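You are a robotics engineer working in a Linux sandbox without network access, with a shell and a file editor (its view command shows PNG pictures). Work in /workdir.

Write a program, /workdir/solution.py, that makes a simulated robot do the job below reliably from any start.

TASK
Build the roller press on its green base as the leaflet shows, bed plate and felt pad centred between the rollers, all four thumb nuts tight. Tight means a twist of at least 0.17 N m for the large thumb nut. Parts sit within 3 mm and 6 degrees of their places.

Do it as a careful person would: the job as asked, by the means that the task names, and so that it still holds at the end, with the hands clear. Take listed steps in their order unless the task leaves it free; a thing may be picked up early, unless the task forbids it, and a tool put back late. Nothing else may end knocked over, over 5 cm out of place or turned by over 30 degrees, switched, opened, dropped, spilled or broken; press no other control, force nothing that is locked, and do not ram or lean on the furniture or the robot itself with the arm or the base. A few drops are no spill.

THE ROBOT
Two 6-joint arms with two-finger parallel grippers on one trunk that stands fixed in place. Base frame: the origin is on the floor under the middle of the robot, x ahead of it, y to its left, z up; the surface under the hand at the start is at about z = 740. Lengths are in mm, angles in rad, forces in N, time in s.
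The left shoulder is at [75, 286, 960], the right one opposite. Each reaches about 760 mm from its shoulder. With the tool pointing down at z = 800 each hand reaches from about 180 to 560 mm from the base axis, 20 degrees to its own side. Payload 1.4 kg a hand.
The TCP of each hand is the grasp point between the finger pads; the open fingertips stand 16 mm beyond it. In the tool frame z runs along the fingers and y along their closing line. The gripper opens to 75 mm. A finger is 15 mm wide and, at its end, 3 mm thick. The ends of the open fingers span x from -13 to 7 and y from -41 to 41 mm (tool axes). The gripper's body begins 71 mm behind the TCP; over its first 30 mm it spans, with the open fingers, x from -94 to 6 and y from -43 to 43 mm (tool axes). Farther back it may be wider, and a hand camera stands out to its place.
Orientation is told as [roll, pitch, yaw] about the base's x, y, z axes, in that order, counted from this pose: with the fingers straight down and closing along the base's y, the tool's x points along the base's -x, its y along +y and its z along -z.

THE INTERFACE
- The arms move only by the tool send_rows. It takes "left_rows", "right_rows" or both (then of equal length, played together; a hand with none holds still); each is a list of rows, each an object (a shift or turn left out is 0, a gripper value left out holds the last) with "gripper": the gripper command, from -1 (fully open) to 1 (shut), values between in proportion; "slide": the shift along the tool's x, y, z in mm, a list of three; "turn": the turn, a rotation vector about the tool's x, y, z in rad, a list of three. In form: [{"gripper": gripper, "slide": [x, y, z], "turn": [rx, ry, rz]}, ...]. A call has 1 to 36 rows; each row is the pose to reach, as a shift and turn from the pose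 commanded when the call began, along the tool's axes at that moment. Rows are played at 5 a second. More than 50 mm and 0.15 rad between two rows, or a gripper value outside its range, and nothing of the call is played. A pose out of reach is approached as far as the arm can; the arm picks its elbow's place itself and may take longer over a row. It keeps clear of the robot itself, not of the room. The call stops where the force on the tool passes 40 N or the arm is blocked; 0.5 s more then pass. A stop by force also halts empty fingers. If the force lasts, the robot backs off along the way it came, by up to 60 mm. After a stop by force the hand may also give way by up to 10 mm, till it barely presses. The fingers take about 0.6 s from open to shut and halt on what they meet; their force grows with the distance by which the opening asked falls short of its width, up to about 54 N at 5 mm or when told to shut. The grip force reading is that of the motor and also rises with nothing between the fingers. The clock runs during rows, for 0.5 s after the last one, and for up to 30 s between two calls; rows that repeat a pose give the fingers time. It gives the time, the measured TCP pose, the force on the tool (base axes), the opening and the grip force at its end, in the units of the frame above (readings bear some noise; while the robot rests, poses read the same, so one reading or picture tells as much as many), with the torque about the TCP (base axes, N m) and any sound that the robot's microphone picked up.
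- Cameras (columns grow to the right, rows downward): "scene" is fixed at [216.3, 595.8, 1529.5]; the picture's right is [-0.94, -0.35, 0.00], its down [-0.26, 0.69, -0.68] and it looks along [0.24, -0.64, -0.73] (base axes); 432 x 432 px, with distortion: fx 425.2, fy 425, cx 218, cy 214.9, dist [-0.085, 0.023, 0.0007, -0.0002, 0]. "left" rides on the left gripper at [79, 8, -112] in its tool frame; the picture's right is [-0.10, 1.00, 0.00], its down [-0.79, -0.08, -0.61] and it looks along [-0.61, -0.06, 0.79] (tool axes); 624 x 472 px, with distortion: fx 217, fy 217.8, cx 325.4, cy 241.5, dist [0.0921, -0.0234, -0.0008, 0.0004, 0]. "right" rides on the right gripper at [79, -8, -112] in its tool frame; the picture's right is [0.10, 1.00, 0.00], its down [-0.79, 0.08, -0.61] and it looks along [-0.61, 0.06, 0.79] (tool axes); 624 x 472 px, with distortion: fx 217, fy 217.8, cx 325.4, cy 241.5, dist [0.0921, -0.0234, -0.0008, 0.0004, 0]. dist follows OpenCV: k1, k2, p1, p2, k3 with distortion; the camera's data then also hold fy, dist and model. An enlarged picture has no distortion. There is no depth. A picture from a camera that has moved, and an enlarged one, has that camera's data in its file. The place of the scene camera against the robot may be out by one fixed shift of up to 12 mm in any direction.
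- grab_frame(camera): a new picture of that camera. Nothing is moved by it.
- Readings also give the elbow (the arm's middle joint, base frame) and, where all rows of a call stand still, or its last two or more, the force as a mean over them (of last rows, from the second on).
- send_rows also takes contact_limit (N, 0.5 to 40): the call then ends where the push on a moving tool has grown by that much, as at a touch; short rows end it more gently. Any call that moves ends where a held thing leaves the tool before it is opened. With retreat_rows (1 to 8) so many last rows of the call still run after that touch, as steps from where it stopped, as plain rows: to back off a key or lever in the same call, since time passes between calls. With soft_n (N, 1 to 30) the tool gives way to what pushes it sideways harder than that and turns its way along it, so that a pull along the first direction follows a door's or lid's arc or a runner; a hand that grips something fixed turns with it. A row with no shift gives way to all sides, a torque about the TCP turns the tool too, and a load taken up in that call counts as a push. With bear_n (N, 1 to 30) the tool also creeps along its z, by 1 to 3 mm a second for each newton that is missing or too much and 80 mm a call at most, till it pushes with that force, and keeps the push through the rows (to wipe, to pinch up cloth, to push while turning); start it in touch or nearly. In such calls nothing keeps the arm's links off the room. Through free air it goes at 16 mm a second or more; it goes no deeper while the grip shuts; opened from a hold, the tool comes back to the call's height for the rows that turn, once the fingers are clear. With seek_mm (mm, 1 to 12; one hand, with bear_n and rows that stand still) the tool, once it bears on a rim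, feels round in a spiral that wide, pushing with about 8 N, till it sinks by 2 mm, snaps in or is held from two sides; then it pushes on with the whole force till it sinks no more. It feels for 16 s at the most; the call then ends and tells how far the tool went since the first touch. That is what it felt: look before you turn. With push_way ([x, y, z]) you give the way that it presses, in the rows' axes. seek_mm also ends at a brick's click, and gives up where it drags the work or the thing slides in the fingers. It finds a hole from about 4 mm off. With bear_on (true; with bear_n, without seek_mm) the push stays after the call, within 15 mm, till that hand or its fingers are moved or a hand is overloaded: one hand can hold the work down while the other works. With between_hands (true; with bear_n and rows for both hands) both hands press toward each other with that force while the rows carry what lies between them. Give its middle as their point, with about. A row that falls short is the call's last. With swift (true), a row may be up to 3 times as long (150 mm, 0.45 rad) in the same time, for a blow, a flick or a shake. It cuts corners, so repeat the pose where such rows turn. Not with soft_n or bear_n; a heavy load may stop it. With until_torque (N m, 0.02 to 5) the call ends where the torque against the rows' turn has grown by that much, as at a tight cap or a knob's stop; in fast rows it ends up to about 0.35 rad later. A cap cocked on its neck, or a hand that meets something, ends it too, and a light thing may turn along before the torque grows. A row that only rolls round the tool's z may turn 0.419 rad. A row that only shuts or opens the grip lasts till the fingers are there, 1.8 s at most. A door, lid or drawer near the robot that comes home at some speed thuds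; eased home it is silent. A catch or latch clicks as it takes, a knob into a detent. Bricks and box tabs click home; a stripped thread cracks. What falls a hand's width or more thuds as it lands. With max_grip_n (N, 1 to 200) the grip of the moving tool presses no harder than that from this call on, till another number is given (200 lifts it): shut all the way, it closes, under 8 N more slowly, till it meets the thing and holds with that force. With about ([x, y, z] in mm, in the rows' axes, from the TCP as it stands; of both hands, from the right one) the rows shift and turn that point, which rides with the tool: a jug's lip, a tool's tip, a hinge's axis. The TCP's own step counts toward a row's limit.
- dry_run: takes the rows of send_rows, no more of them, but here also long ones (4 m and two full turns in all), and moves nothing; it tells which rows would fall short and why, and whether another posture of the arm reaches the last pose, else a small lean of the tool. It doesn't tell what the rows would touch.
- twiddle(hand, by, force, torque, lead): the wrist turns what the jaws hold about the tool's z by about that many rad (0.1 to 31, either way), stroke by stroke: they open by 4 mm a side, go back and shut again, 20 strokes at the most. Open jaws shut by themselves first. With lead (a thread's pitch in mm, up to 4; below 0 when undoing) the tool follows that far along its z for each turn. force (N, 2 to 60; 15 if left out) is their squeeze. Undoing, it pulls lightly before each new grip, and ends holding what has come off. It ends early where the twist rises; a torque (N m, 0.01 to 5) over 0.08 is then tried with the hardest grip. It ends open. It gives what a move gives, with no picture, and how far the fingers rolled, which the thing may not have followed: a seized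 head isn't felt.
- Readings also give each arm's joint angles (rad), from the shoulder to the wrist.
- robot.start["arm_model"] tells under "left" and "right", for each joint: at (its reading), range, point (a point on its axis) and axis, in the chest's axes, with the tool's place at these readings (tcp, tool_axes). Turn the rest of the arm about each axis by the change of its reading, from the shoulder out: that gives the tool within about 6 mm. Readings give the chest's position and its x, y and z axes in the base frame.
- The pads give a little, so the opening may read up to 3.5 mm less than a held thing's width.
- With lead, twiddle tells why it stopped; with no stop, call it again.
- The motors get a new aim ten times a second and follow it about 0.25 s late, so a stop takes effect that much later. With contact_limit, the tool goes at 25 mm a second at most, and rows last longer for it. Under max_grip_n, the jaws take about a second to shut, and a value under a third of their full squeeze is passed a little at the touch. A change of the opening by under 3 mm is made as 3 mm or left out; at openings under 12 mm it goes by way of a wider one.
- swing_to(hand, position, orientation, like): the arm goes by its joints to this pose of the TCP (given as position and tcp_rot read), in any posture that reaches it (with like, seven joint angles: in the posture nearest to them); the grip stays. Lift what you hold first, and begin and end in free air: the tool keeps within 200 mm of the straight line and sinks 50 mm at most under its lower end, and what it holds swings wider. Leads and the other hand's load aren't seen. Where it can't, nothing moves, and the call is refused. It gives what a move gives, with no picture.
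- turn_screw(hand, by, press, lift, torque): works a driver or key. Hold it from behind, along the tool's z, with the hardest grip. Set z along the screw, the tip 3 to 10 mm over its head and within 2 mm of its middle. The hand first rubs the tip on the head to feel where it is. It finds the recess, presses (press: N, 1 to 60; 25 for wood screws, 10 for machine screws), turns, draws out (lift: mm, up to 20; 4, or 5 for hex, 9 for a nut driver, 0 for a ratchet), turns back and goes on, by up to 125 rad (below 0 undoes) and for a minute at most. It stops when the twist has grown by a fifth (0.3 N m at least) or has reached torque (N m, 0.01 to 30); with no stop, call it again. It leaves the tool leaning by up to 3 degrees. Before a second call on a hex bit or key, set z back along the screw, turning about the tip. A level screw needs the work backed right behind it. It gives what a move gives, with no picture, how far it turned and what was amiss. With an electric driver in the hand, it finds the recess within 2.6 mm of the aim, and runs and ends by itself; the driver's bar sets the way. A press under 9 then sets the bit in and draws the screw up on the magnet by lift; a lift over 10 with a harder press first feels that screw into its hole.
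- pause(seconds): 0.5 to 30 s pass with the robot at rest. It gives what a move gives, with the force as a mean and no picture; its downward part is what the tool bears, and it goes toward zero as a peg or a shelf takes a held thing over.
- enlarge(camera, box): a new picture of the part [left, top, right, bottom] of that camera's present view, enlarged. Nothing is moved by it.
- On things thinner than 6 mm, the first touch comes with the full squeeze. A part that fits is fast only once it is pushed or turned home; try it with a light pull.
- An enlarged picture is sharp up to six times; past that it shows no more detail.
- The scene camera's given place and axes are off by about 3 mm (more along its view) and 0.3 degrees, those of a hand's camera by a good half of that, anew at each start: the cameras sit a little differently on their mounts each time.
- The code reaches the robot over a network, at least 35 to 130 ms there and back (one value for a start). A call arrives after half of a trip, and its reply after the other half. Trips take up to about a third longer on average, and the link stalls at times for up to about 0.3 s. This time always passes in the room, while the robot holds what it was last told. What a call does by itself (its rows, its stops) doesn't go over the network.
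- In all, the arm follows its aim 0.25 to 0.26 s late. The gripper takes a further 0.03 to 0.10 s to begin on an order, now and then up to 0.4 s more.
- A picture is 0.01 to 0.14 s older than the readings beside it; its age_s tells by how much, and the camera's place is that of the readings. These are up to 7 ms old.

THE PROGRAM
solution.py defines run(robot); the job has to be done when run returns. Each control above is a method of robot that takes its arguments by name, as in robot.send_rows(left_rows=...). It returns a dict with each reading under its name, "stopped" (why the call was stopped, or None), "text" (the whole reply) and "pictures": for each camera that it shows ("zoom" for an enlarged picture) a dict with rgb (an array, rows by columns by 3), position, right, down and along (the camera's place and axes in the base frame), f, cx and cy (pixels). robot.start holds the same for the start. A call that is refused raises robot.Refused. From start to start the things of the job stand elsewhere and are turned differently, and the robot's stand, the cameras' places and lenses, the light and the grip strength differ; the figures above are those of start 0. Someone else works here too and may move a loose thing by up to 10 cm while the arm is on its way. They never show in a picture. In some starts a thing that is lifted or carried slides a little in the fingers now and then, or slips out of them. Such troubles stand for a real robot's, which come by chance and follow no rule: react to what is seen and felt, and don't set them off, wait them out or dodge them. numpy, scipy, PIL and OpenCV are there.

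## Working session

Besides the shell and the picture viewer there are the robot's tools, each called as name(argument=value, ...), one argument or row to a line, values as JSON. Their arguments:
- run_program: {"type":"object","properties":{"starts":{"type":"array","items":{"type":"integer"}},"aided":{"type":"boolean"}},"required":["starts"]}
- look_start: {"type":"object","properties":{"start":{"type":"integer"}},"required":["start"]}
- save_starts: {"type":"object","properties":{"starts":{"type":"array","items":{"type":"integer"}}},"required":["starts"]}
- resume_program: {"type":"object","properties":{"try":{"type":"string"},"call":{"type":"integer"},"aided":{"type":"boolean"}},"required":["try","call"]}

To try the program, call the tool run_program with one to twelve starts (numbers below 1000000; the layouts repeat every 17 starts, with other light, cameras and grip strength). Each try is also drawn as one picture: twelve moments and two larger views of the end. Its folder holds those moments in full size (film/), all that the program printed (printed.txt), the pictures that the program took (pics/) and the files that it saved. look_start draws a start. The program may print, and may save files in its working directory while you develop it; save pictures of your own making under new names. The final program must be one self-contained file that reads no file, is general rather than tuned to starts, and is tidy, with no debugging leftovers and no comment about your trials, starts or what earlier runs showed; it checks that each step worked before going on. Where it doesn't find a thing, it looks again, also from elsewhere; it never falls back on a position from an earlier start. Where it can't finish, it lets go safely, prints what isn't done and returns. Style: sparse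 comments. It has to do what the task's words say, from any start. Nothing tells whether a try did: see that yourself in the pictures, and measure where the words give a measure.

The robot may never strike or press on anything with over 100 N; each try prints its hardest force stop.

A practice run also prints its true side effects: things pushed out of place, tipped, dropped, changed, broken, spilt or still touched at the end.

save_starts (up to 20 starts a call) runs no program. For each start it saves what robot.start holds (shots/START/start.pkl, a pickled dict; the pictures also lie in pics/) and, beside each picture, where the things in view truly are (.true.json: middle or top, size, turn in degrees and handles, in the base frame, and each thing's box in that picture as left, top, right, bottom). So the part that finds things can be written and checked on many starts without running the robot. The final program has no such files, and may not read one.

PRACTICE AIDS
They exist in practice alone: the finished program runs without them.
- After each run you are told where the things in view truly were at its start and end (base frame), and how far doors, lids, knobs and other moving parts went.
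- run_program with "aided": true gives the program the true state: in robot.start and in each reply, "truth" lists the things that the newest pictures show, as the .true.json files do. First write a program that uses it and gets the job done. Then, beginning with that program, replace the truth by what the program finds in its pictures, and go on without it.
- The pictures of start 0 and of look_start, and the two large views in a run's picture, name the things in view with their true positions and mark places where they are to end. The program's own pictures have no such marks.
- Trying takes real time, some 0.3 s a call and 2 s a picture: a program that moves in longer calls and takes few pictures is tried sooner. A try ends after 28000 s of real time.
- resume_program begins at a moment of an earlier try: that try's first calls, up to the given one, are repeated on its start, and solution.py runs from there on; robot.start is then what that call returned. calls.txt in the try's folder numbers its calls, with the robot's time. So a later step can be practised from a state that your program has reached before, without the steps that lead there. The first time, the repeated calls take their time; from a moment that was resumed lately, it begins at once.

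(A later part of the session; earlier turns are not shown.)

```bash
cd /workdir; for s in 0 2; do ./lg 043_start$s 3 | awk '/STEP step/{p=1} p' | grep -v "look\|blob\|swing" | cut -c1-150; echo; done
```

```text
STEP step red bar 240.6
NOW [([397., -185., 753]), ([467., -161., 753])] [([395.0, -190.0, 754.0], -90.0, 0), ([465.0, -168.0, 754.0], 89.0, 0)]
STEP step press bed plate 240.6
 plan 1000000.0 [624.2 -266.3 759.1] 
   refit 0.87 0.8 [0.5 -1.2 -0.5] [0.006 -0.007 -0.002]
 fetch white spacer 2.59 right (np.float64(15.0), np.float64(26.0), ([0., 0., 0])) 43.79
   refit 0.88 0.78 [-0.4 -0.7 0.2] [0.002 -0.001 0]
   gripped 13.7 53.9 [0.4 0.6 -2.2] [-0.002 0.003 -0.003]
   held 0.89 [0.1 -0 0.5] [-0 -0 -0] 13.7
 TROUBLE the press bed plate lay awkwardly
STEP step press bed plate 272.9
 plan 1000000.0 [624.7 -267.5 758.6] 
   refit 0.83 0.76 [-0.2 0.5 0.5] [-0.004 0.001 0.003]
 fetch press bed plate 10.38 right (np.float64(56.0), np.float64(73.00401616891493), ([-0.005, -0.065, -0.2])) 30.72
   refit 0.94 0.92 [-1.2 0.4 -0.9] [-0.002 0.018 -0.008]
   gripped 55.8 54.4 [-1 4.2 -1] [-0.013 -0.019 -0.017]
   held 0.93 [0.2 0.4 -0.3] [0.008 -0.017 -0.013] 55.8
 TROUBLE the press bed plate lay awkwardly
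STEP step press bed plate 311.2
NOW [([401., -359., 753])] [([396.0, -363.0, 753.0], -132.0, 0)]
STEP step hard felt pad 316.4
 plan 1000000.0 [531.6 -243.1 757.3] 
   refit 0.98 0.95 [-0.1 -0.8 0.1] [0.005 0.001 -0.002]
 fetch red bar 1.16 right (np.float64(14.0), np.float64(25.0), ([0., 0., 0])) 3.77
   refit 0.96 0.92 [-0.9 -1.5 0.3] [0.011 -0.013 -0.009]
   gripped 13.3 53.9 [-0.6 -0 -0.6] [-0.01 -0.022 0.001]
   held 0.86 [0.7 0 0.2] [0.004 0.024 -0.004] 13.3
 TROUBLE the hard felt pad lay awkwardly
STEP step hard felt pad 348.5
 plan 1000000.0 [531.5 -243.8 757.4] 
   refit 1.0 0.99 [0.2 1.2 0.3] [-0.001 0.002 0]
 fetch red bar 0.94 right (np.float64(14.0), np.float64(25.0), ([0., 0., 0])) 9.08
   refit 0.91 0.88 [0.6 -0.3 -0.4] [0.003 0.012 0.017]
   gripped 13.3 53.3 [0.8 -0.5 -0.9] [0.002 0.002 0.003]
   held 0.82 [0.3 -0.2 0.1] [0.004 -0.004 0.001] 13.3
 TROUBLE the hard felt pad lay awkwardly
STEP step hard felt pad 381.6
 plan 1000000.0 [531.6 -242.6 757.7] 
   refit 0.99 0.98 [0 -0.9 -0.4] [-0.003 0.004 0]
 fetch red bar 0.91 right (np.float64(14.0), np.float64(25.0), ([-0 , -0.003, 0])) 0.59
   refit 0.85 0.76 [0.4 -0.5 -0.3] [-0.002 0.002 0.005]
   gripped 13.3 53.9 [1.3 0.6 -0.8] [-0 -0.005 -0.001]
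   held 0.91 [0.18 0.075 -0.218] [-0.004 -0.001 -0.007] 13.3
 TROUBLE the hard felt pad lay awkwardly
STEP step hard felt pad 417.0
 plan 1000000.0 [531.6 -243.5 757.3] 
   refit 1.0 0.99 [-0.1 0.8 0.3] [0.005 -0.001 -0]
 fetch red bar 1.03 right (np.float64(14.0), np.float64(25.0), ([-0.001, 0.002, 0])) 18.89
   refit 0.88 0.88 [-1.5 -0.3 -0.1] [0.002 -0.001 0.006]
   gripped 13.3 53.7 [2 -0.8 0.1] [0.005 -0.006 -0.007]
   held 0.9 [-0.5 -0.1 0] [0.005 0.013 0.002] 13.3
 TROUBLE the hard felt pad lay awkwardly
STEP step hard felt pad 449.4
 plan 1000000.0 [531.5 -242.7 757.6] 
   refit 0.99 0.99 [0.5 -0.7 0.4] [0.006 0.003 -0.002]
 fetch red bar 0.93 right (np.float64(14.0), np.float64(25.0), ([0., 0., 0])) 4.8
   refit 0.97 0.95 [0.7 0.7 -0] [0.002 0.012 -0.007]
   gripped 13.3 53.9 [0.1 -2.5 0.9] [0 -0.005 -0.001]
   held 0.96 [0.237 -0.158 0.116] [0.007 -0.002 -0.004] 13.3
 TROUBLE the hard felt pad lay awkwardly
GAVE UP the hard felt pad lay awkwardly
NOW [([532., -243., 758])] [([528.0, -250.0, 759.0], -90.0, 0)]
STEP step press bed plate 486.0
 plan 1000000.0 [401.1 -358.6 753] 
   refit 1.0 1.0 [-1.3 -0.1 -2.8] [0.002 0.008 0.007]
 fetch white spacer 0.88 right (np.float64(15.0), np.float64(26.0), ([0., 0., 0])) 3.63
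   refit 0.85 0.7 [1.4 0.3 0.2] [-0.003 -0.001 -0.003]
   gripped 13.7 54.1 [-1.3 -0.6 -0.2] [-0.003 -0.001 0.007]
   held 0.92 [-0.1 0.4 -0.2] [0.007 0 0] 13.7
 TROUBLE the press bed plate lay awkwardly
STEP step press bed plate 508.7
 plan 1000000.0 [399.8 -358.7 750.2] 
   refit 0.89 0.63 [-0.3 -1.9 -1.8] [-0.002 0.003 -0.004]
 fetch white spacer 0.83 right (np.float64(15.0), np.float64(26.0), ([0., 0., 0])) 5.03
   refit 0.94 0.9 [-1.1 0.4 0.3] [0.005 0.001 0.001]
   gripped 13.3 53.9 [0.9 0.6 -0.4] [0.003 0.001 -0]
   held 0.97 [-0.5 0.1 -0.5] [0.004 0.006 -0.001] 13.3
 TROUBLE the press bed plate lay awkwardly
STEP step press bed plate 536.2
 plan 1000000.0 [399.5 -360.6 748.4] 
   refit 0.89 0.64 [0.7 2 0.5] [0.003 -0 0.003]
 fetch press bed plate 3.98 right (np.float64(56.0), np.float64(67.0), ([0.004, 0.005, 0])) 37.84
   refit 0.92 0.68 [-0.2 -0.6 2.3] [0.019 -0.004 0]
   gripped 55.8 54.3 [-0.2 -1.1 0.4] [0.004 -0.006 -0.001]
   held 0.98 [-0.3 -0.3 0.1] [0.003 -0.005 -0.008] 55.8
 TROUBLE the press bed plate lay awkwardly
STEP step press bed plate 568.6
 plan 1000000.0 [414.7 -344.1 753] 
   refit 0.88 0.63 [2.3 -0.4 -4.8] [-0 0.005 -0.023]
 TROUBLE the press bed plate lay awkwardly
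STEP step press bed plate 577.1
 plan 1000000.0 [417 -344.4 748.2] 
   refit 0.89 0.63 [-0.018 -0.262 -0.11] [-0 0.003 0.002]
 fetch white spacer 0.79 right (np.float64(15.0), np.float64(26.0), ([0., 0., 0])) 4.39
   refit 0.88 0.81 [0.6 -0.2 0.1] [-0.001 -0.002 -0]
   gripped 12.9 54.0 [1.1 1.1 0.7] [0.002 -0.003 0.008]
   held 0.73 [0.06 -0.23 -0.23] [-0.004 0.002 -0] 12.9
 TROUBLE the press bed plate lay awkwardly
GAVE UP the press bed plate lay awkwardly
NOW [([417., -345., 748])] [([412.0, -350.0, 753.0], -104.0, 0)]
STEP step hard felt pad 616.4
 plan 1000000.0 [532.1 -243.4 758] 
   refit 0.99 0.98 [-0.8 0.1 -0.8] [-0.004 0.002 0.002]
 fetch red bar 0.99 right (np.float64(14.0), np.float64(25.0), ([0., 0., 0])) 0.19
   refit 0.07 0.0 [-1.1 1.6 -0] [-0 -0 0.011]
 TROUBLE the red bar is not where it was
STEP step hard felt pad 624.9
 plan 2.28 [531.3 -243.3 757.2] r w54/75 1°/1.21>0°/1.42 @[505 -195 751]
   refit 0.94 0.84 [-1.1 -0.8 0.6] [0.005 -0.002 -0.003]
   gripped 53.8 6.6 [-2.2 0.6 -1] [-0.006 0 0.005]
   held 0.85 [0.8 -0.1 0.7] [0 0.001 0.001] 53.8
   held 0.82 [0.114 -0.015 0.267] [-0.003 0.007 -0] 53.8
NOW [([504., -194., 751])] [([502.0, -203.0, 758.0], 123.0, 7)]
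USED 96 s 311 MB

STEP step red bar 198.2
NOW [([401., -131., 754]), ([467., -154., 753])] [([395.0, -140.0, 754.0], -90.0, 0), ([461.0, -164.0, 754.0], -60.0, 0)]
STEP step press bed plate 198.2
 plan 1000000.0 [627.5 -212.1 760] 
   refit 0.71 0.64 [0.4 0.4 -0.2] [0.002 0.003 0.001]
 fetch white spacer 2.99 right (np.float64(15.0), np.float64(26.0), ([-0.021, -0.006, 0])) 40.7
   refit 0.8 0.69 [0.1 0.5 0] [-0.002 0 -0]
   gripped 13.0 55.1 [0.4 0.9 -1.9] [0.005 0.008 0]
   held 0.87 [-0.044 -0.107 -0.238] [0.001 0 -0] 13.0
 TROUBLE the press bed plate lay awkwardly
STEP step press bed plate 225.2
 plan 1000000.0 [627.9 -211.7 759.8] 
   refit 0.97 0.93 [0.1 0.3 -1.1] [-0.008 0.009 -0.001]
 fetch press bed plate 9.68 right (np.float64(56.0), np.float64(73.00401616891493), ([-0.004, -0.052, -0.2])) 54.72
   refit 0.95 0.9 [0.6 -15.2 6.3] [0.008 -0.007 -0.005]
   gripped 55.5 54.8 [4.1 0.7 1.4] [-0.002 -0.004 0.009]
   held 0.49 [-1.1 -0.1 -1.9] [0.027 0.017 -0.004] 55.5
  DESYNC [1.3 57.9 -58.4 4.3 13.3 9]
 TROUBLE the press bed plate lay awkwardly
STEP step press bed plate 266.9
NOW [([415., 315., 753])] [([432.0, 321.0, 765.0], -127.0, 7)]
STEP step hard felt pad 271.3
 plan 1000000.0 [534.8 -188.5 756.6] 
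   refit 0.74 0.67 [-0.2 -0.5 1] [-0.002 0.003 0.002]
 fetch white spacer 0.78 right (np.float64(15.0), np.float64(26.0), ([0., 0., 0])) 0.25
   refit 0.92 0.87 [-0.4 0.9 0.1] [0.001 0.004 0]
   gripped 13.0 54.9 [-1.2 -1.7 -1] [0.006 -0.013 -0.003]
   held 0.8 [-0.3 -0.3 0.2] [0.017 -0.006 0.001] 13.0
 TROUBLE the hard felt pad lay awkwardly
STEP step hard felt pad 300.6
 plan 1000000.0 [534.7 -189.1 757.6] 
   refit 1.0 0.99 [-0.2 0.9 0.2] [0.001 0.005 -0.004]
 fetch white spacer 0.82 right (np.float64(15.0), np.float64(26.0), ([0., 0., 0])) 3.48
   refit 0.91 0.85 [-1.5 -0.1 0.1] [-0.002 0.002 0]
   gripped 13.6 54.3 [0.5 0.3 0.4] [-0.009 -0 0.001]
   held 0.89 [-0.5 -0.2 -0.3] [0.002 -0.006 -0.001] 13.6
 TROUBLE the hard felt pad lay awkwardly
STEP step hard felt pad 334.8
 plan 1000000.0 [534.4 -188.2 757.8] 
   refit 1.0 0.99 [-0 -0.1 -0.4] [0.006 0.004 -0]
 fetch red bar 1.11 right (np.float64(14.0), np.float64(25.0), ([0., 0., 0])) 3.13
   refit 0.97 0.95 [-0.6 -0.4 0.2] [0.007 -0.011 0.001]
   gripped 13.0 55.2 [-1 0 -0.3] [0.008 -0.015 -0.002]
   held 0.96 [0.7 0.2 -0.4] [-0.004 -0.019 -0.003] 13.0
 TROUBLE the hard felt pad lay awkwardly
STEP step hard felt pad 367.5
 plan 2.39 [534.4 -188.2 757.4] r w54/75 0°/1.15>0°/1.38 @[505 -180 751]
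   refit 0.85 0.75 [-0.5 -0.7 0] [0.002 -0.001 0]
   gripped 53.9 5.7 [-0.5 -0.1 0.5] [0.006 0.023 0.004]
   held 0.83 [0.151 -0.199 -0.18] [0.001 -0.027 0.002] 53.9
   held 0.78 [-0 0.3 -0.9] [-0.004 -0.015 -0.005] 53.9
NOW [([507., -181., 751])] [([501.0, -191.0, 759.0], 122.0, 8)]
STEP step press bed plate 406.3
 plan 1000000.0 [415 314.6 753] 
   refit 0.57 0.41 [1.8 1.2 10.4] [-0 -0.004 0.088]
 TROUBLE the press bed plate lay awkwardly
STEP step press bed plate 415.6
 plan 1000000.0 [416.8 315.7 763.4] 
   refit 0.61 0.44 [3.1 6.4 -7.8] [0.028 -0.002 -0.002]
 TROUBLE the press bed plate lay awkwardly
STEP step press bed plate 420.6
 plan 1000000.0 [419.9 322.1 755.6] 
   refit 0.83 0.59 [7.4 10.1 3.7] [0.007 -0.085 -0.003]
 TROUBLE the press bed plate lay awkwardly
STEP step press bed plate 426.1
 plan 1000000.0 [427.3 332.2 759.3] 
   refit 0.88 0.75 [1.2 0.6 3.3] [0.046 0.005 0.002]
 fetch black saddle 0.52 left (np.float64(14.0), np.float64(25.0), ([0., 0., 0])) 5.37
   refit 0.86 0.8 [-0.6 -0.8 0.3] [-0.008 -0.001 0]
   gripped 13.6 54.8 [0.5 -1 -1.2] [-0.005 -0.003 0.001]
   held 0.78 [-0.163 -0.03 0.097] [-0.006 -0.002 -0.001] 13.6
 TROUBLE the press bed plate lay awkwardly
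STEP step press bed plate 454.7
 plan 1000000.0 [428.6 332.8 762.6] 
   refit 0.97 0.8 [-0.3 -0.1 -0.4] [0.019 -0.013 -0.001]
 fetch brass saddle 4.02 left (np.float64(14.0), np.float64(25.0), ([0., 0., 0])) 16.03
   refit 0.91 0.87 [1 0.7 0.4] [0.002 0.008 -0.004]
   gripped 13.9 54.9 [-0.5 -0.9 0.7] [0.002 0.004 0.009]
   held 0.39 [0.5 -0 -0.6] [0.001 0.001 0] 13.6
 TROUBLE the press bed plate lay awkwardly
GAVE UP the press bed plate lay awkwardly
NOW [([428., 333., 762])] [([360.0, 182.0, 753.0], -137.0, 0)]
STEP step hard felt pad 499.1
 plan 1000000.0 [507.2 -180.9 751] 
   refit 0.9 0.71 [0.7 -0.5 4.6] [-0.002 0.011 0.049]
 TROUBLE the hard felt pad lay awkwardly
STEP step hard felt pad 507.9
 plan 1000000.0 [507.9 -181.4 755.6] 
   refit 0.93 0.73 [-0 -0.3 0.6] [0.011 0.011 0.002]
 fetch red bar 1.17 right (np.float64(14.0), np.float64(25.0), ([0., 0., 0])) 9.11
   refit 0.98 0.96 [0.5 1.4 -0.9] [-0.002 -0.003 -0.009]
   gripped 13.0 54.6 [-1.4 0.3 -1.2] [0.002 -0.003 -0.005]
   held 0.94 [-0.013 0.141 -0.11] [-0.006 -0.002 -0.004] 13.0
 TROUBLE the hard felt pad lay awkwardly
STEP step hard felt pad 537.0
 plan 1000000.0 [507.9 -181.7 756.2] 
   refit 0.93 0.76 [-0.3 1.1 0.6] [0.005 0.013 -0.001]
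 fetch hard felt pad 3.98 right (np.float64(54.0), np.float64(65.0), ([-0.001, 0.002, 0])) 8.12
   refit 0.92 0.73 [0 -0.9 -0.5] [-0.053 0.02 0]
   gripped 53.6 6.1 [1.7 -0.4 -1.1] [0.006 -0.007 -0.004]
   held 0.82 [-0.093 0.239 0.183] [-0.004 0.008 -0.013] 53.6
  STOPPED stopped in row 2 (right hand): the held thing left the tool; the comma [-0.1 0.7 1.9 0.7 -0.1 1] []
 TROUBLE the hard felt pad slipped out of the fingers
STEP step hard felt pad 574.2
 plan 1000000.0 [378.5 -246.4 750.2] 
   refit 0.58 0.41 [-0.6 0 0.3] [0.001 0.002 -0.001]
 fetch white spacer 0.75 right (np.float64(15.0), np.float64(26.0), ([0., 0., 0])) 7.04
   refit 0.93 0.86 [-1.6 0.1 0.1] [0 0 -0]
   gripped 13.6 54.7 [-0.8 0.3 -1.9] [-0 -0.004 -0.001]
   held 1.0 [-0.187 -0.089 -0.061] [-0 0.001 0] 13.6
 TROUBLE the hard felt pad lay awkwardly
STEP step hard felt pad 620.7
 plan 1000000.0 [377.9 -246.3 750.5] 
   refit 0.7 0.49 [1.4 -0.1 -2.3] [0.003 0.002 -0.002]
 fetch white spacer 0.79 right (np.float64(15.0), np.float64(26.0), ([0., 0., 0])) 12.33
   refit 0.97 0.95 [-1.8 1 0.2] [0.001 0 0.041]
   gripped 13.9 55.0 [-0.7 -0.1 0] [-0.004 -0.004 0.002]
   held 0.97 [-0.294 -0.182 0.111] [0.006 -0.003 -0] 13.9
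 TROUBLE the hard felt pad lay awkwardly
GAVE UP the hard felt pad lay awkwardly
NOW [([379., -246., 748])] [([371.0, -250.0, 766.0], -66.0, 20)]
USED 129 s 311 MB
```

```bash
cd /workdir; ls; wc -l src/*.py; cat build.sh; cat full.py; cat tmp/ed.py
```

```text
__pycache__
build.sh
c1.py
c2.py
c3.py
c4.py
c5.py
c6.py
d1.py
d2.py
d3.py
d4.py
d5.py
d6.py
data.py
dev.py
devl.py
full.py
g1.py
g2.py
kin.py
kin2.py
lg
lq
mont.py
off.py
pics
plot.py
press.py
r1.py
res.py
rs
runs
s1.py
s10.py
s2.py
s3.py
s4.py
s5.py
s6.py
s7.py
s8.py
s9.py
shapefit.py
shots
solution.py
src
st.py
start0
t1.py
t2.py
t3.py
t4.py
t5.py
t6.py
t7.py
t8.py
t9.py
tmp
v1.py
vis.py
x1.py
   219 src/a_geometry.py
    55 src/b_kinematics.py
   212 src/c_vision.py
   261 src/d_models.py
   336 src/e_arm.py
   305 src/f_planner.py
   189 src/g_finding.py
   672 src/h_builder.py
  2249 total
#!/bin/sh
cat /workdir/src/*.py > /workdir/press.py
import sys; sys.path.insert(0,'/workdir')
from devl import *
@guarded
def run(robot):
    robot=Counter(robot); b=Builder(robot)
    try:
        b.prepare(); report(robot,b); save('p',robot,b)
        b.build(); log('DONE',b.arms[0].reply['clock'])
    except Trouble as t: log('GAVE UP',t)
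    b.withdraw(); final(robot,b)
def sub(p,old,new,n=1):
    s=open(p).read(); assert s.count(old)>=1,(p,old); open(p,'w').write(s.replace(old,new,n))
def between(p,a,b):
    s=open(p).read(); i=s.index(a); return s[i:s.index(b,i)]
a,c,d,e,f,g,h=('/workdir/src/'+n+'.py' for n in 'a_geometry c_vision d_models e_arm f_planner g_finding h_builder'.split())
```

```bash
cd /workdir; cat src/h_builder.py | sed -n 1,340p
```

```text
# ---------------------------------------------------------------- the work

# How far above its seat a part meets its guides, if these are not the studs, and how finely it is set down.
ENTRY = {DRIVE: 21, PLAIN: 13, PLATE: 6, FELT: 0}
BED = np.array([(x, y, 63) for x in (-110, -95, -60, 60, 95, 110) for y in (-22, 0, 22)])
SLOP = {DRIVE: (2, .7), PLAIN: (2, .7), PLATE: (.5, 1), FELT: (.5, .5)}


class Builder:
    def __init__(self, robot):
        self.robot, self.arms = robot, [Arm(robot, name) for name in ('left', 'right')]
        self.arms[0].other, self.arms[1].other = self.arms[::-1]
        self.base = Thing(BASE, shift(500, 50, BOARD) @ turn(Z, PI / 2))
        self.bench = Bench([self.base], self.base.pose, np.array([900., 900]))
        self.built, self.missing, self.last_seen = {}, [kind for kind, _ in STEPS], []
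        self.turned, self.tight, self.base_lost = {}, set(), False

    # Moving

    def travel(self, arm, goal, grip=None, **options):
        for other in self.arms:
            if other is not arm and np.abs(other.q - other.parked()).max() > 0.15:
                self.drive(other, other.parked(), hold=0)
        self.drive(arm, goal, grip, **options)

    def drive(self, arm, goal, grip=None, **options):
        if slack(goal) < -0.08:
            raise Trouble(f'the {arm.name} arm does not reach there')
        if arm.unsure:
            arm.swing(arm.ease())
        arm.bias, goal = BIAS, goal.clip(LOW + 0.04, HIGH - 0.04)
        reason = arm.glide(arm.route(goal, self.bench, grip), grip=grip, **options)
        if reason:
            raise Trouble(f'the {arm.name} arm did not get there: {reason}')
        if options.get('hold') != 0 and (np.abs(arm.aim - arm.ease()) > 2 * LAG + 0.012).any():
            note('  DESYNC', (arm.aim - arm.ease()) * 1000)
            arm.swing(arm.ease())
            arm.glide([goal])

    def look_at(self, points, distance):
        """Brings a camera over these points; gives its arm, if either can."""
        for arm in sorted(self.arms, key=lambda a: a.side * (30 - points[:, Y].mean())):
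            for q in arm.vantages(points, self.bench, distance)[:1]:
                self.travel(arm, q, 75)
                return arm

    # Looking

    def find_base(self):
        pose = spot_base(lambda points: scene_view(self.robot, points))
        for x, y in itertools.product((480, 380), (50, 200, -100)):
            if pose is None:
                arm = self.look_at(np.array([[x, y, BOARD]]), 380)
                pose = arm and spot_base(arm.look)
        if pose is None:
            raise Trouble('the base is nowhere to be seen')
        self.move_base(pose @ turn(Z, PI * (pose[:2, X] @ self.base.pose[:2, X] < 0)))
        self.base_lost = False

    def move_base(self, pose):
        self.base.pose = shift(*pose[:2, 3], BOARD) @ turn(Z, heading(pose))
        for part, seat in self.built.items():
            part.pose = self.base.pose @ seat

    def calibrate(self):
        """Learns the faults of the arms from sights of the base."""
        sights = []
        for arm in self.arms:
            seen = 0
            for q in calibration_poses(arm, self.base.pose, 14):
                self.travel(arm, q, hold=3)
                view = arm.look(carry(self.base.pose, BASE_CORNERS), margin=40 if seen < 2 else 12)
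                reach, roll, keep = ((0.22, 0.2, 6), (0.15, 0.2, 6), (0.15, 0.04, 3), (0.07, 0.04, 3))[min(seen, 3)]
                fit = max((Fit([view], BASE.shape, T) for T in sweep(view, BASE.shape, self.base.pose, reach * view.f, roll, keep=keep)),
                          key=lambda f: f.score, default=None)
                if fit and fit.score > 0.62:
                    sights.append(sight(arm, view, fit))
                    self.base.pose, misses = calibrate(self.arms, self.base.pose, sights)
                    seen += 1
                note('    calib', arm.name, fit and fit.score)
                if seen == 9:
                    break
            if seen < 6:
                raise Trouble(f'the {arm.name} camera does not make out the base')
        note(' misses', misses.max(), self.base.pose[:3, 3], heading(self.base.pose))

    def lookouts(self):
        offsets = [(60, 100), (-130, 100), (-130, 320), (40, 320)]
        return [self.base.pose[:3, 3] + [x, side * y, 0] for side in (-1, 1) for x, y in offsets]

    def survey(self):
        """Finds the board and all loose parts afresh."""
        self.bench.things = [t for t in self.bench.things if t not in self.loose()]
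        self.missing, self.bench.clutter = [kind for kind, _ in STEPS[len(self.built):]], 90
        views, places = {arm: [] for arm in self.arms}, self.lookouts()
        for place in places:
            arm = self.look_at(place[None], 370)
            if arm:
                views[arm].append(arm.look())
        votes = 0
        for arm, mine in views.items():
            arm.wood = wood_colour(mine, self.base.pose)
            for view in mine:
                view.wood = arm.wood
                votes += wood_votes(view, self.base.pose)
        self.bench.board, self.bench.half = board_outline(votes)
        self.search(places[::-1])
        self.bench.clutter = 0

    def search(self, places, expected=False):
        """Looks for the missing parts: at these places, where there are hints, then all over the table."""
        bench, hints, visits = self.bench, [], []
        P = grid(BOARD, 90).reshape(-1, 3)
        rest = sorted(P[bench.inward(P) > -55], key=lambda p: norm(p - places[0]))
        rest = [(p[None], None) for p in self.lookouts()] + [(p[None], p) for p in rest]
        places = [(p[None], p if expected else None) for p in places]
        while self.missing:
            open_hints = [(rating, t) for rating, t in hints if t.kind in self.missing
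                          and sum(norm(t.pose[:3, 3] - p) < 25 for p in visits) < 2
                          and min(u.gap(t.kind, t.pose, 3) for u in bench.parts()) > -4]
            if places:
                points, blind = places.pop(0)
            elif open_hints:
                thing = max(open_hints, key=lambda h: h[0])[1]
                points, blind = carry(thing.pose, thing.kind.corners), thing.pose[:3, 3]
                visits.append(blind)
            elif rest:
                points, blind = rest.pop(0)
            else:
                return note(' NOT FOUND', [kind.name for kind in self.missing])
            note('  look', points.mean(0), blind is not None, [k.name[:7] for k in self.missing[:5]], len(self.missing))
            arm = self.look_at(points, 340 if blind is None else 290)
            if arm:
                scan(arm.look(), lambda points: arm.look(points, detail=2.2), bench, self.missing, hints, blind)

    def refit(self, arm, part):
        """Fits a part that should lie where it was last seen. Gives how far off it was."""
        kind = part.kind
        view = arm.look(carry(part.pose, kind.corners * (1 + 12 / kind.half)), detail=1.3 * kind.detail)
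        view = view.coarser(1.3 * kind.detail * norm(part.pose[:3, 3] - view.eye) / view.f)
        others = blockers(view, [t for t in self.bench.parts() if t is not part])
        fit = settle(view, part, others, 10)
        rating = judge(view, kind, fit.pose, others)[0]
        show(view, kind, fit, others, 'refit')
        note('   refit', fit.score, rating, (fit.pose - part.pose)[:3, 3], to_vector(inv(part.pose) @ fit.pose)[3:])
        if max(rating, fit.score - 0.2) < LIKELY:
            self.take_off(part)
            self.lose(part)
            raise Trouble(f'the {kind.name} is not where it was')
        before, part.pose = part.pose, fit.pose
        return norm((part.pose - before)[:3, 3])

    def inspect(self, arm, skew=0.):
        """Fits the held part where it sits in the fingers."""
        kind, T = arm.held.kind, arm.tool() @ arm.held.pose
        view = arm.look(carry(T, kind.corners * (1 + 8 / kind.half)), detail=1.5 * kind.detail)
        view = view.coarser(1.5 * kind.detail * norm(T[:3, 3] - view.eye) / view.f)
        tool = arm.tool()
        T, pivot = tool @ arm.held.pose, tool @ shift(*PADS)
        doubt = np.array([0.3 + 5 * abs(skew), 0.5, 0.3, 0.012, 0.02, 0.012 + 0.2 * abs(skew)])
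        fit = Fit([view], kind.shape, T, doubt, about=pivot)
        slid = pivot @ turn(Y, np.linspace(-0.3, 0.3, 13)) @ inv(pivot) @ T
        starts = search(view, kind.shape, [*slid, *spun(T, np.linspace(0, -skew, 5), pads(tool))], 7, keep=3)
        across = np.abs(arm.held.pose[Y, :3])
        for U in starts + scatter(view, kind.shape, T, np.r_[(1 - across) * min(kind.radius / 5, 14), 0.08 * across], keep=2):
            other = Fit([view], kind.shape, U, doubt * [6, 2, 6, 1, 4, 1], guess=T, about=pivot)
            fit = other if other.score > fit.score + 0.05 else fit
        show(view, kind, fit, (), 'held')
        note('   held', fit.score, *np.split(to_vector(inv(T) @ fit.pose), 2), arm.width)
        if fit.score > 0.45:
            arm.held.pose = inv(tool) @ fit.pose

    def sight_base(self, arm, part=None):
        """Where the base is, as this hand sees it from here, and that view."""
        B = self.base.pose
        view = arm.look(carry(B, np.vstack([BASE_CORNERS] + [BED] * (len(self.built) > 2))))
        others = blockers(view, [t for t in self.bench.things if t is not self.base] + [part] * bool(part))
        for poses, reach, doubt in (([B], 7, [2, 2, 1.5, .005, .005, .008]),
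                                    (spun(B, np.linspace(-.2, .2, 11)), 40, [30, 30, 1.5, .005, .005, .2])):
            fit = max((Fit([view], BASE.shape, T, doubt, others, guess=B)
                       for T in search(view, BASE.shape, poses, reach, others, 2) + [B]), key=lambda f: f.score)
            show(view, BASE, fit, others, 'base')
            note('   base', fit.score, *np.split(to_vector(inv(B) @ fit.pose), 2))
            if fit.score > 0.5:
                if norm(carry(fit.pose, BASE.corners) - carry(B, BASE.corners), axis=1).max() > 6:
                    self.move_base(fit.pose)
                return fit.pose, view
        self.base_lost = True
        raise Trouble('the base is not where it was')

    # Handling

    def take_off(self, part):
        """Takes a part off the bench's list; its stand stays."""
        self.bench.things.remove(part)
        kind, p = part.kind, part.pose[:3, 3]
        if kind in PROPPED and 1 < p[Z] - BOARD - kind.half[Z] < 14:
            stand = PROPPED[kind]
            self.bench.things.append(Thing(stand, shift(*p[:2], BOARD + stand.half[Z]) @ turn(Z, heading(part.pose))))

    def lose(self, part):
        self.missing.append(part.kind)
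        self.last_seen.append(np.r_[part.pose[:2, 3], BOARD])

    def pick(self, arm, part, grasp, width, opening, twist):
        kind, skew = part.kind, twist[Z]

        def tool():
            return twisted(part.pose @ grasp, twist, pads(part.pose @ grasp))

        self.travel(arm, arm.solve(lifted(tool(), HOVER)), opening)
        self.refit(arm, part)
        T, tip = tool(), np.array([0, 0, 12.])
        above = carry(part.pose, kind.cloud[:, :3])[:, Z].max() - carry(T, hand_points(opening))[:, Z].min() + 4
        across = np.clip((opening - width) / 8, 0.4, 1.5)
        arm.glide(arm.solve(lifted(T, np.array([HOVER - 10, above]))), step=20)
        arm.align(lifted(T, above), tip, [across, 1.5, 3, .03, .03, .02], heading(T, Y))
        arm.line(T, step=12)
        arm.align(T, tip, [2, 2, 1.2, .04, .04, .04], tries=3)
        arm.grip(0, max_grip_n=kind.squeeze)
        note('   gripped', arm.width, arm.get('gripper_force'), *np.split(to_vector(inv(T) @ arm.tool()), 2))
        self.take_off(part)
        if not -4 < arm.width - width < 3 + 25 * norm(twist):
            arm.grip(opening)
            self.lose(part)
            raise Trouble(f'the fingers missed the {kind.name}')
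        held = inv(grasp)
        held[[X, Z], 3] = (inv(arm.tool()) @ T @ held)[[X, Z], 3]
        arm.held, arm.load, arm.pinch = Thing(kind, held), kind.mass, min(arm.width, width)
        arm.line(raised(arm.tool(), HOVER), step=20)
        self.inspect(arm, skew)

    def release(self, arm, part, opening, height):
        part.pose, part.flat = arm.tool() @ arm.held.pose, True
        arm.held, arm.load = None, 0.
        self.bench.things.append(part)
        arm.grip(opening)
        T = arm.tool()
        arm.glide(arm.solve(raised(T, np.linspace(0, height, 6)[1:])), step=16)

    def set_down(self, arm, part, T, opening):
        """Lowers the tool to a pose at which the held part stands on the board, and lets go."""
        arm.line(T, step=12)
        arm.align(T, arm.held.pose[:3, 3], [5, 5, 1, .03, .03, .2], tries=3)
        level = T @ arm.held.pose
        self.release(arm, part, opening, HOVER)
        part.pose = shift(*(part.pose - level)[:2, 3], self.bench.sunk(part.kind, level)) @ level

    def put(self, arm, part, stop, choice):
        """Sets the held part down on the board."""
        twin = part.kind.twins[stop.twins[choice]]
        place = stop.pose @ twin
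        self.travel(arm, arm.solve(raised(place @ inv(arm.held.pose), HOVER)))
        self.inspect(arm)
        self.set_down(arm, part, place @ inv(arm.held.pose), stop.openings[choice])
        part.pose = part.pose @ inv(twin)

    def mount(self, arm, part, stop, choice, seat):
        """Brings the held part to its seat on the base."""
        kind, seat = part.kind, seat @ part.kind.twins[stop.twins[choice]]
        top = STUD_TOP + kind.half[Z] - seat[Z, 3]
        entry, bottom = max(ENTRY.get(kind, top), stop.drop), np.r_[0, 0, -kind.half[Z]] @ seat[:3, :3]
        slop = np.array([.45, .45, 2.5, .015, .015, 0.5 if kind in (SPACER, NUT) else .01])

        def tool(height):
            return raised(B @ seat, height) @ inv(arm.held.pose)

        def height():
            return carry(inv(B) @ arm.tool() @ arm.held.pose, bottom)[Z] + kind.half[Z] - seat[Z, 3]

        def off():
            return to_vector(inv(B @ seat) @ arm.tool() @ arm.held.pose)[:2]

        def enter(aside):
            dip = jacobian(chain(arm.q + arm.faults[0]), carry(inv(arm.foot) @ arm.tool(), point))[:3, 1]
            sight = unit((carry(arm.tool(), point) - arm.camera()[:3, 3])[:2])
            over = shift(*(4 * dip[:2] / dip[Z] + aside * sight)) @ tool(entry + 4)
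            miss = arm.align(over, point, slop)
            check(self, arm, part, 'aligned')
            goal = max(entry - 9, stop.drop)
            arm.nudge(np.array([0, (goal - height()) / dip[Z], 0, 0, 0, 0]))
            note('   entered', miss, height() - entry, off())
            if goal + 3 < height() > entry - 5:
                self.wiggle(arm, shift(*aside * sight) @ tool(height() - 7), point, kind not in (SPACER, NUT))
                note('   WIGGLED', height() - entry, off())
            while height() < goal + 6 and goal > stop.drop:
                goal = max(goal - (12 if height() > entry - 7 else 32), stop.drop)
                arm.line(tool(goal), step=14)
                if height() > goal + 6:
                    self.wiggle(arm, tool(max(goal - 2, height() - 12)), point, kind not in (SPACER, NUT))
                    arm.line(tool(goal), step=14)
                    note('   WIGGLED again', goal, height(), off())
            return height() < stop.drop + min(6, entry - stop.drop - 2)

        B = self.base.pose
        self.travel(arm, arm.solve(tool(top + 22)))
        for aside in (0, 2, -2, 0, 4, -4):
            arm.line(tool(top + 6), step=12)
            self.inspect(arm)
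            B, _ = self.sight_base(arm, Thing(kind, arm.tool() @ arm.held.pose))
            point = carry(arm.held.pose, bottom)
            if entry < top or norm(off()) > 6:
                arm.line(tool(top + 6), step=12)
                arm.align(tool(top + 6), point, 2.5 * slop, tries=2)
                arm.line(tool(entry + 4 * (entry > stop.drop)), step=12)
            if entry == stop.drop or enter(aside):
                break
        else:
            raise Trouble(f'the {kind.name} does not go to its seat')
        if kind in SLOP:
            arm.align(tool(max(stop.drop, 2)), point, np.r_[SLOP[kind], 1.5, .02, .02, .02], heading(B))
        note('   seated', height() - stop.drop, off(), ((arm.aim - arm.ease()) * 1000).round())
        self.release(arm, part, stop.openings[choice], top + 15 - stop.drop)
        part.pose = raised(self.base.pose @ seat, THREAD * (kind is NUT))
        check(self, arm, part, 'released')

    def wiggle(self, arm, T, point, twist):
        """Leads the held part round in a widening spiral about a pose that lies beyond what it rests on."""
        t = np.linspace(0, 6 * PI, 37)[1:]
        r = np.minimum(1 + t / 4.5, 4)
        path = shift(r * np.cos(t), r * np.sin(t)) @ spun(T, 0.025 * twist * np.sin(2.4 * t), carry(T, point))
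        arm.glide(arm.solve(path), step=3.2)

    def measure(self, arm, part, view, B):
        """The pose on the base of a part that sits near its seat, or None if the view doesn't tell."""
        kind, T = part.kind, B @ inv(self.base.pose) @ part.pose
        others = [(t.kind.shape, B @ inv(self.base.pose) @ t.pose, 0.3) for t in (self.base, *self.built) if t is not part]
        doubt = np.array([22, 8, .05, .001, .001, .1] if kind in (PLATE, FELT) else [1.5, 1.5, 1.5, .03, .03, .03])
        starts = [T] + search(view, kind.shape, [T], 8, others, 1) + scatter(view, kind.shape, T, doubt, others, 8)
        fit = best_fit(view, kind.shape, starts, doubt, others)
        show(view, kind, fit, others, 'verify')
        note('   measure', fit.score, support(view, kind.shape, fit.pose, others)[0], fit.count, *np.split(to_vector(inv(T) @ fit.pose), 2))
        return inv(B) @ fit.pose if fit.score > 0.45 and fit.count > 15 else None

    def verify(self, arm, part, seat):
        """Makes sure that a part sits on the base."""
        kind, meant, place = part.kind, inv(self.base.pose) @ part.pose, None
        for attempt in range(3):
            if attempt:
                arm = self.look_at(carry(part.pose, kind.corners), 240) or arm
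```

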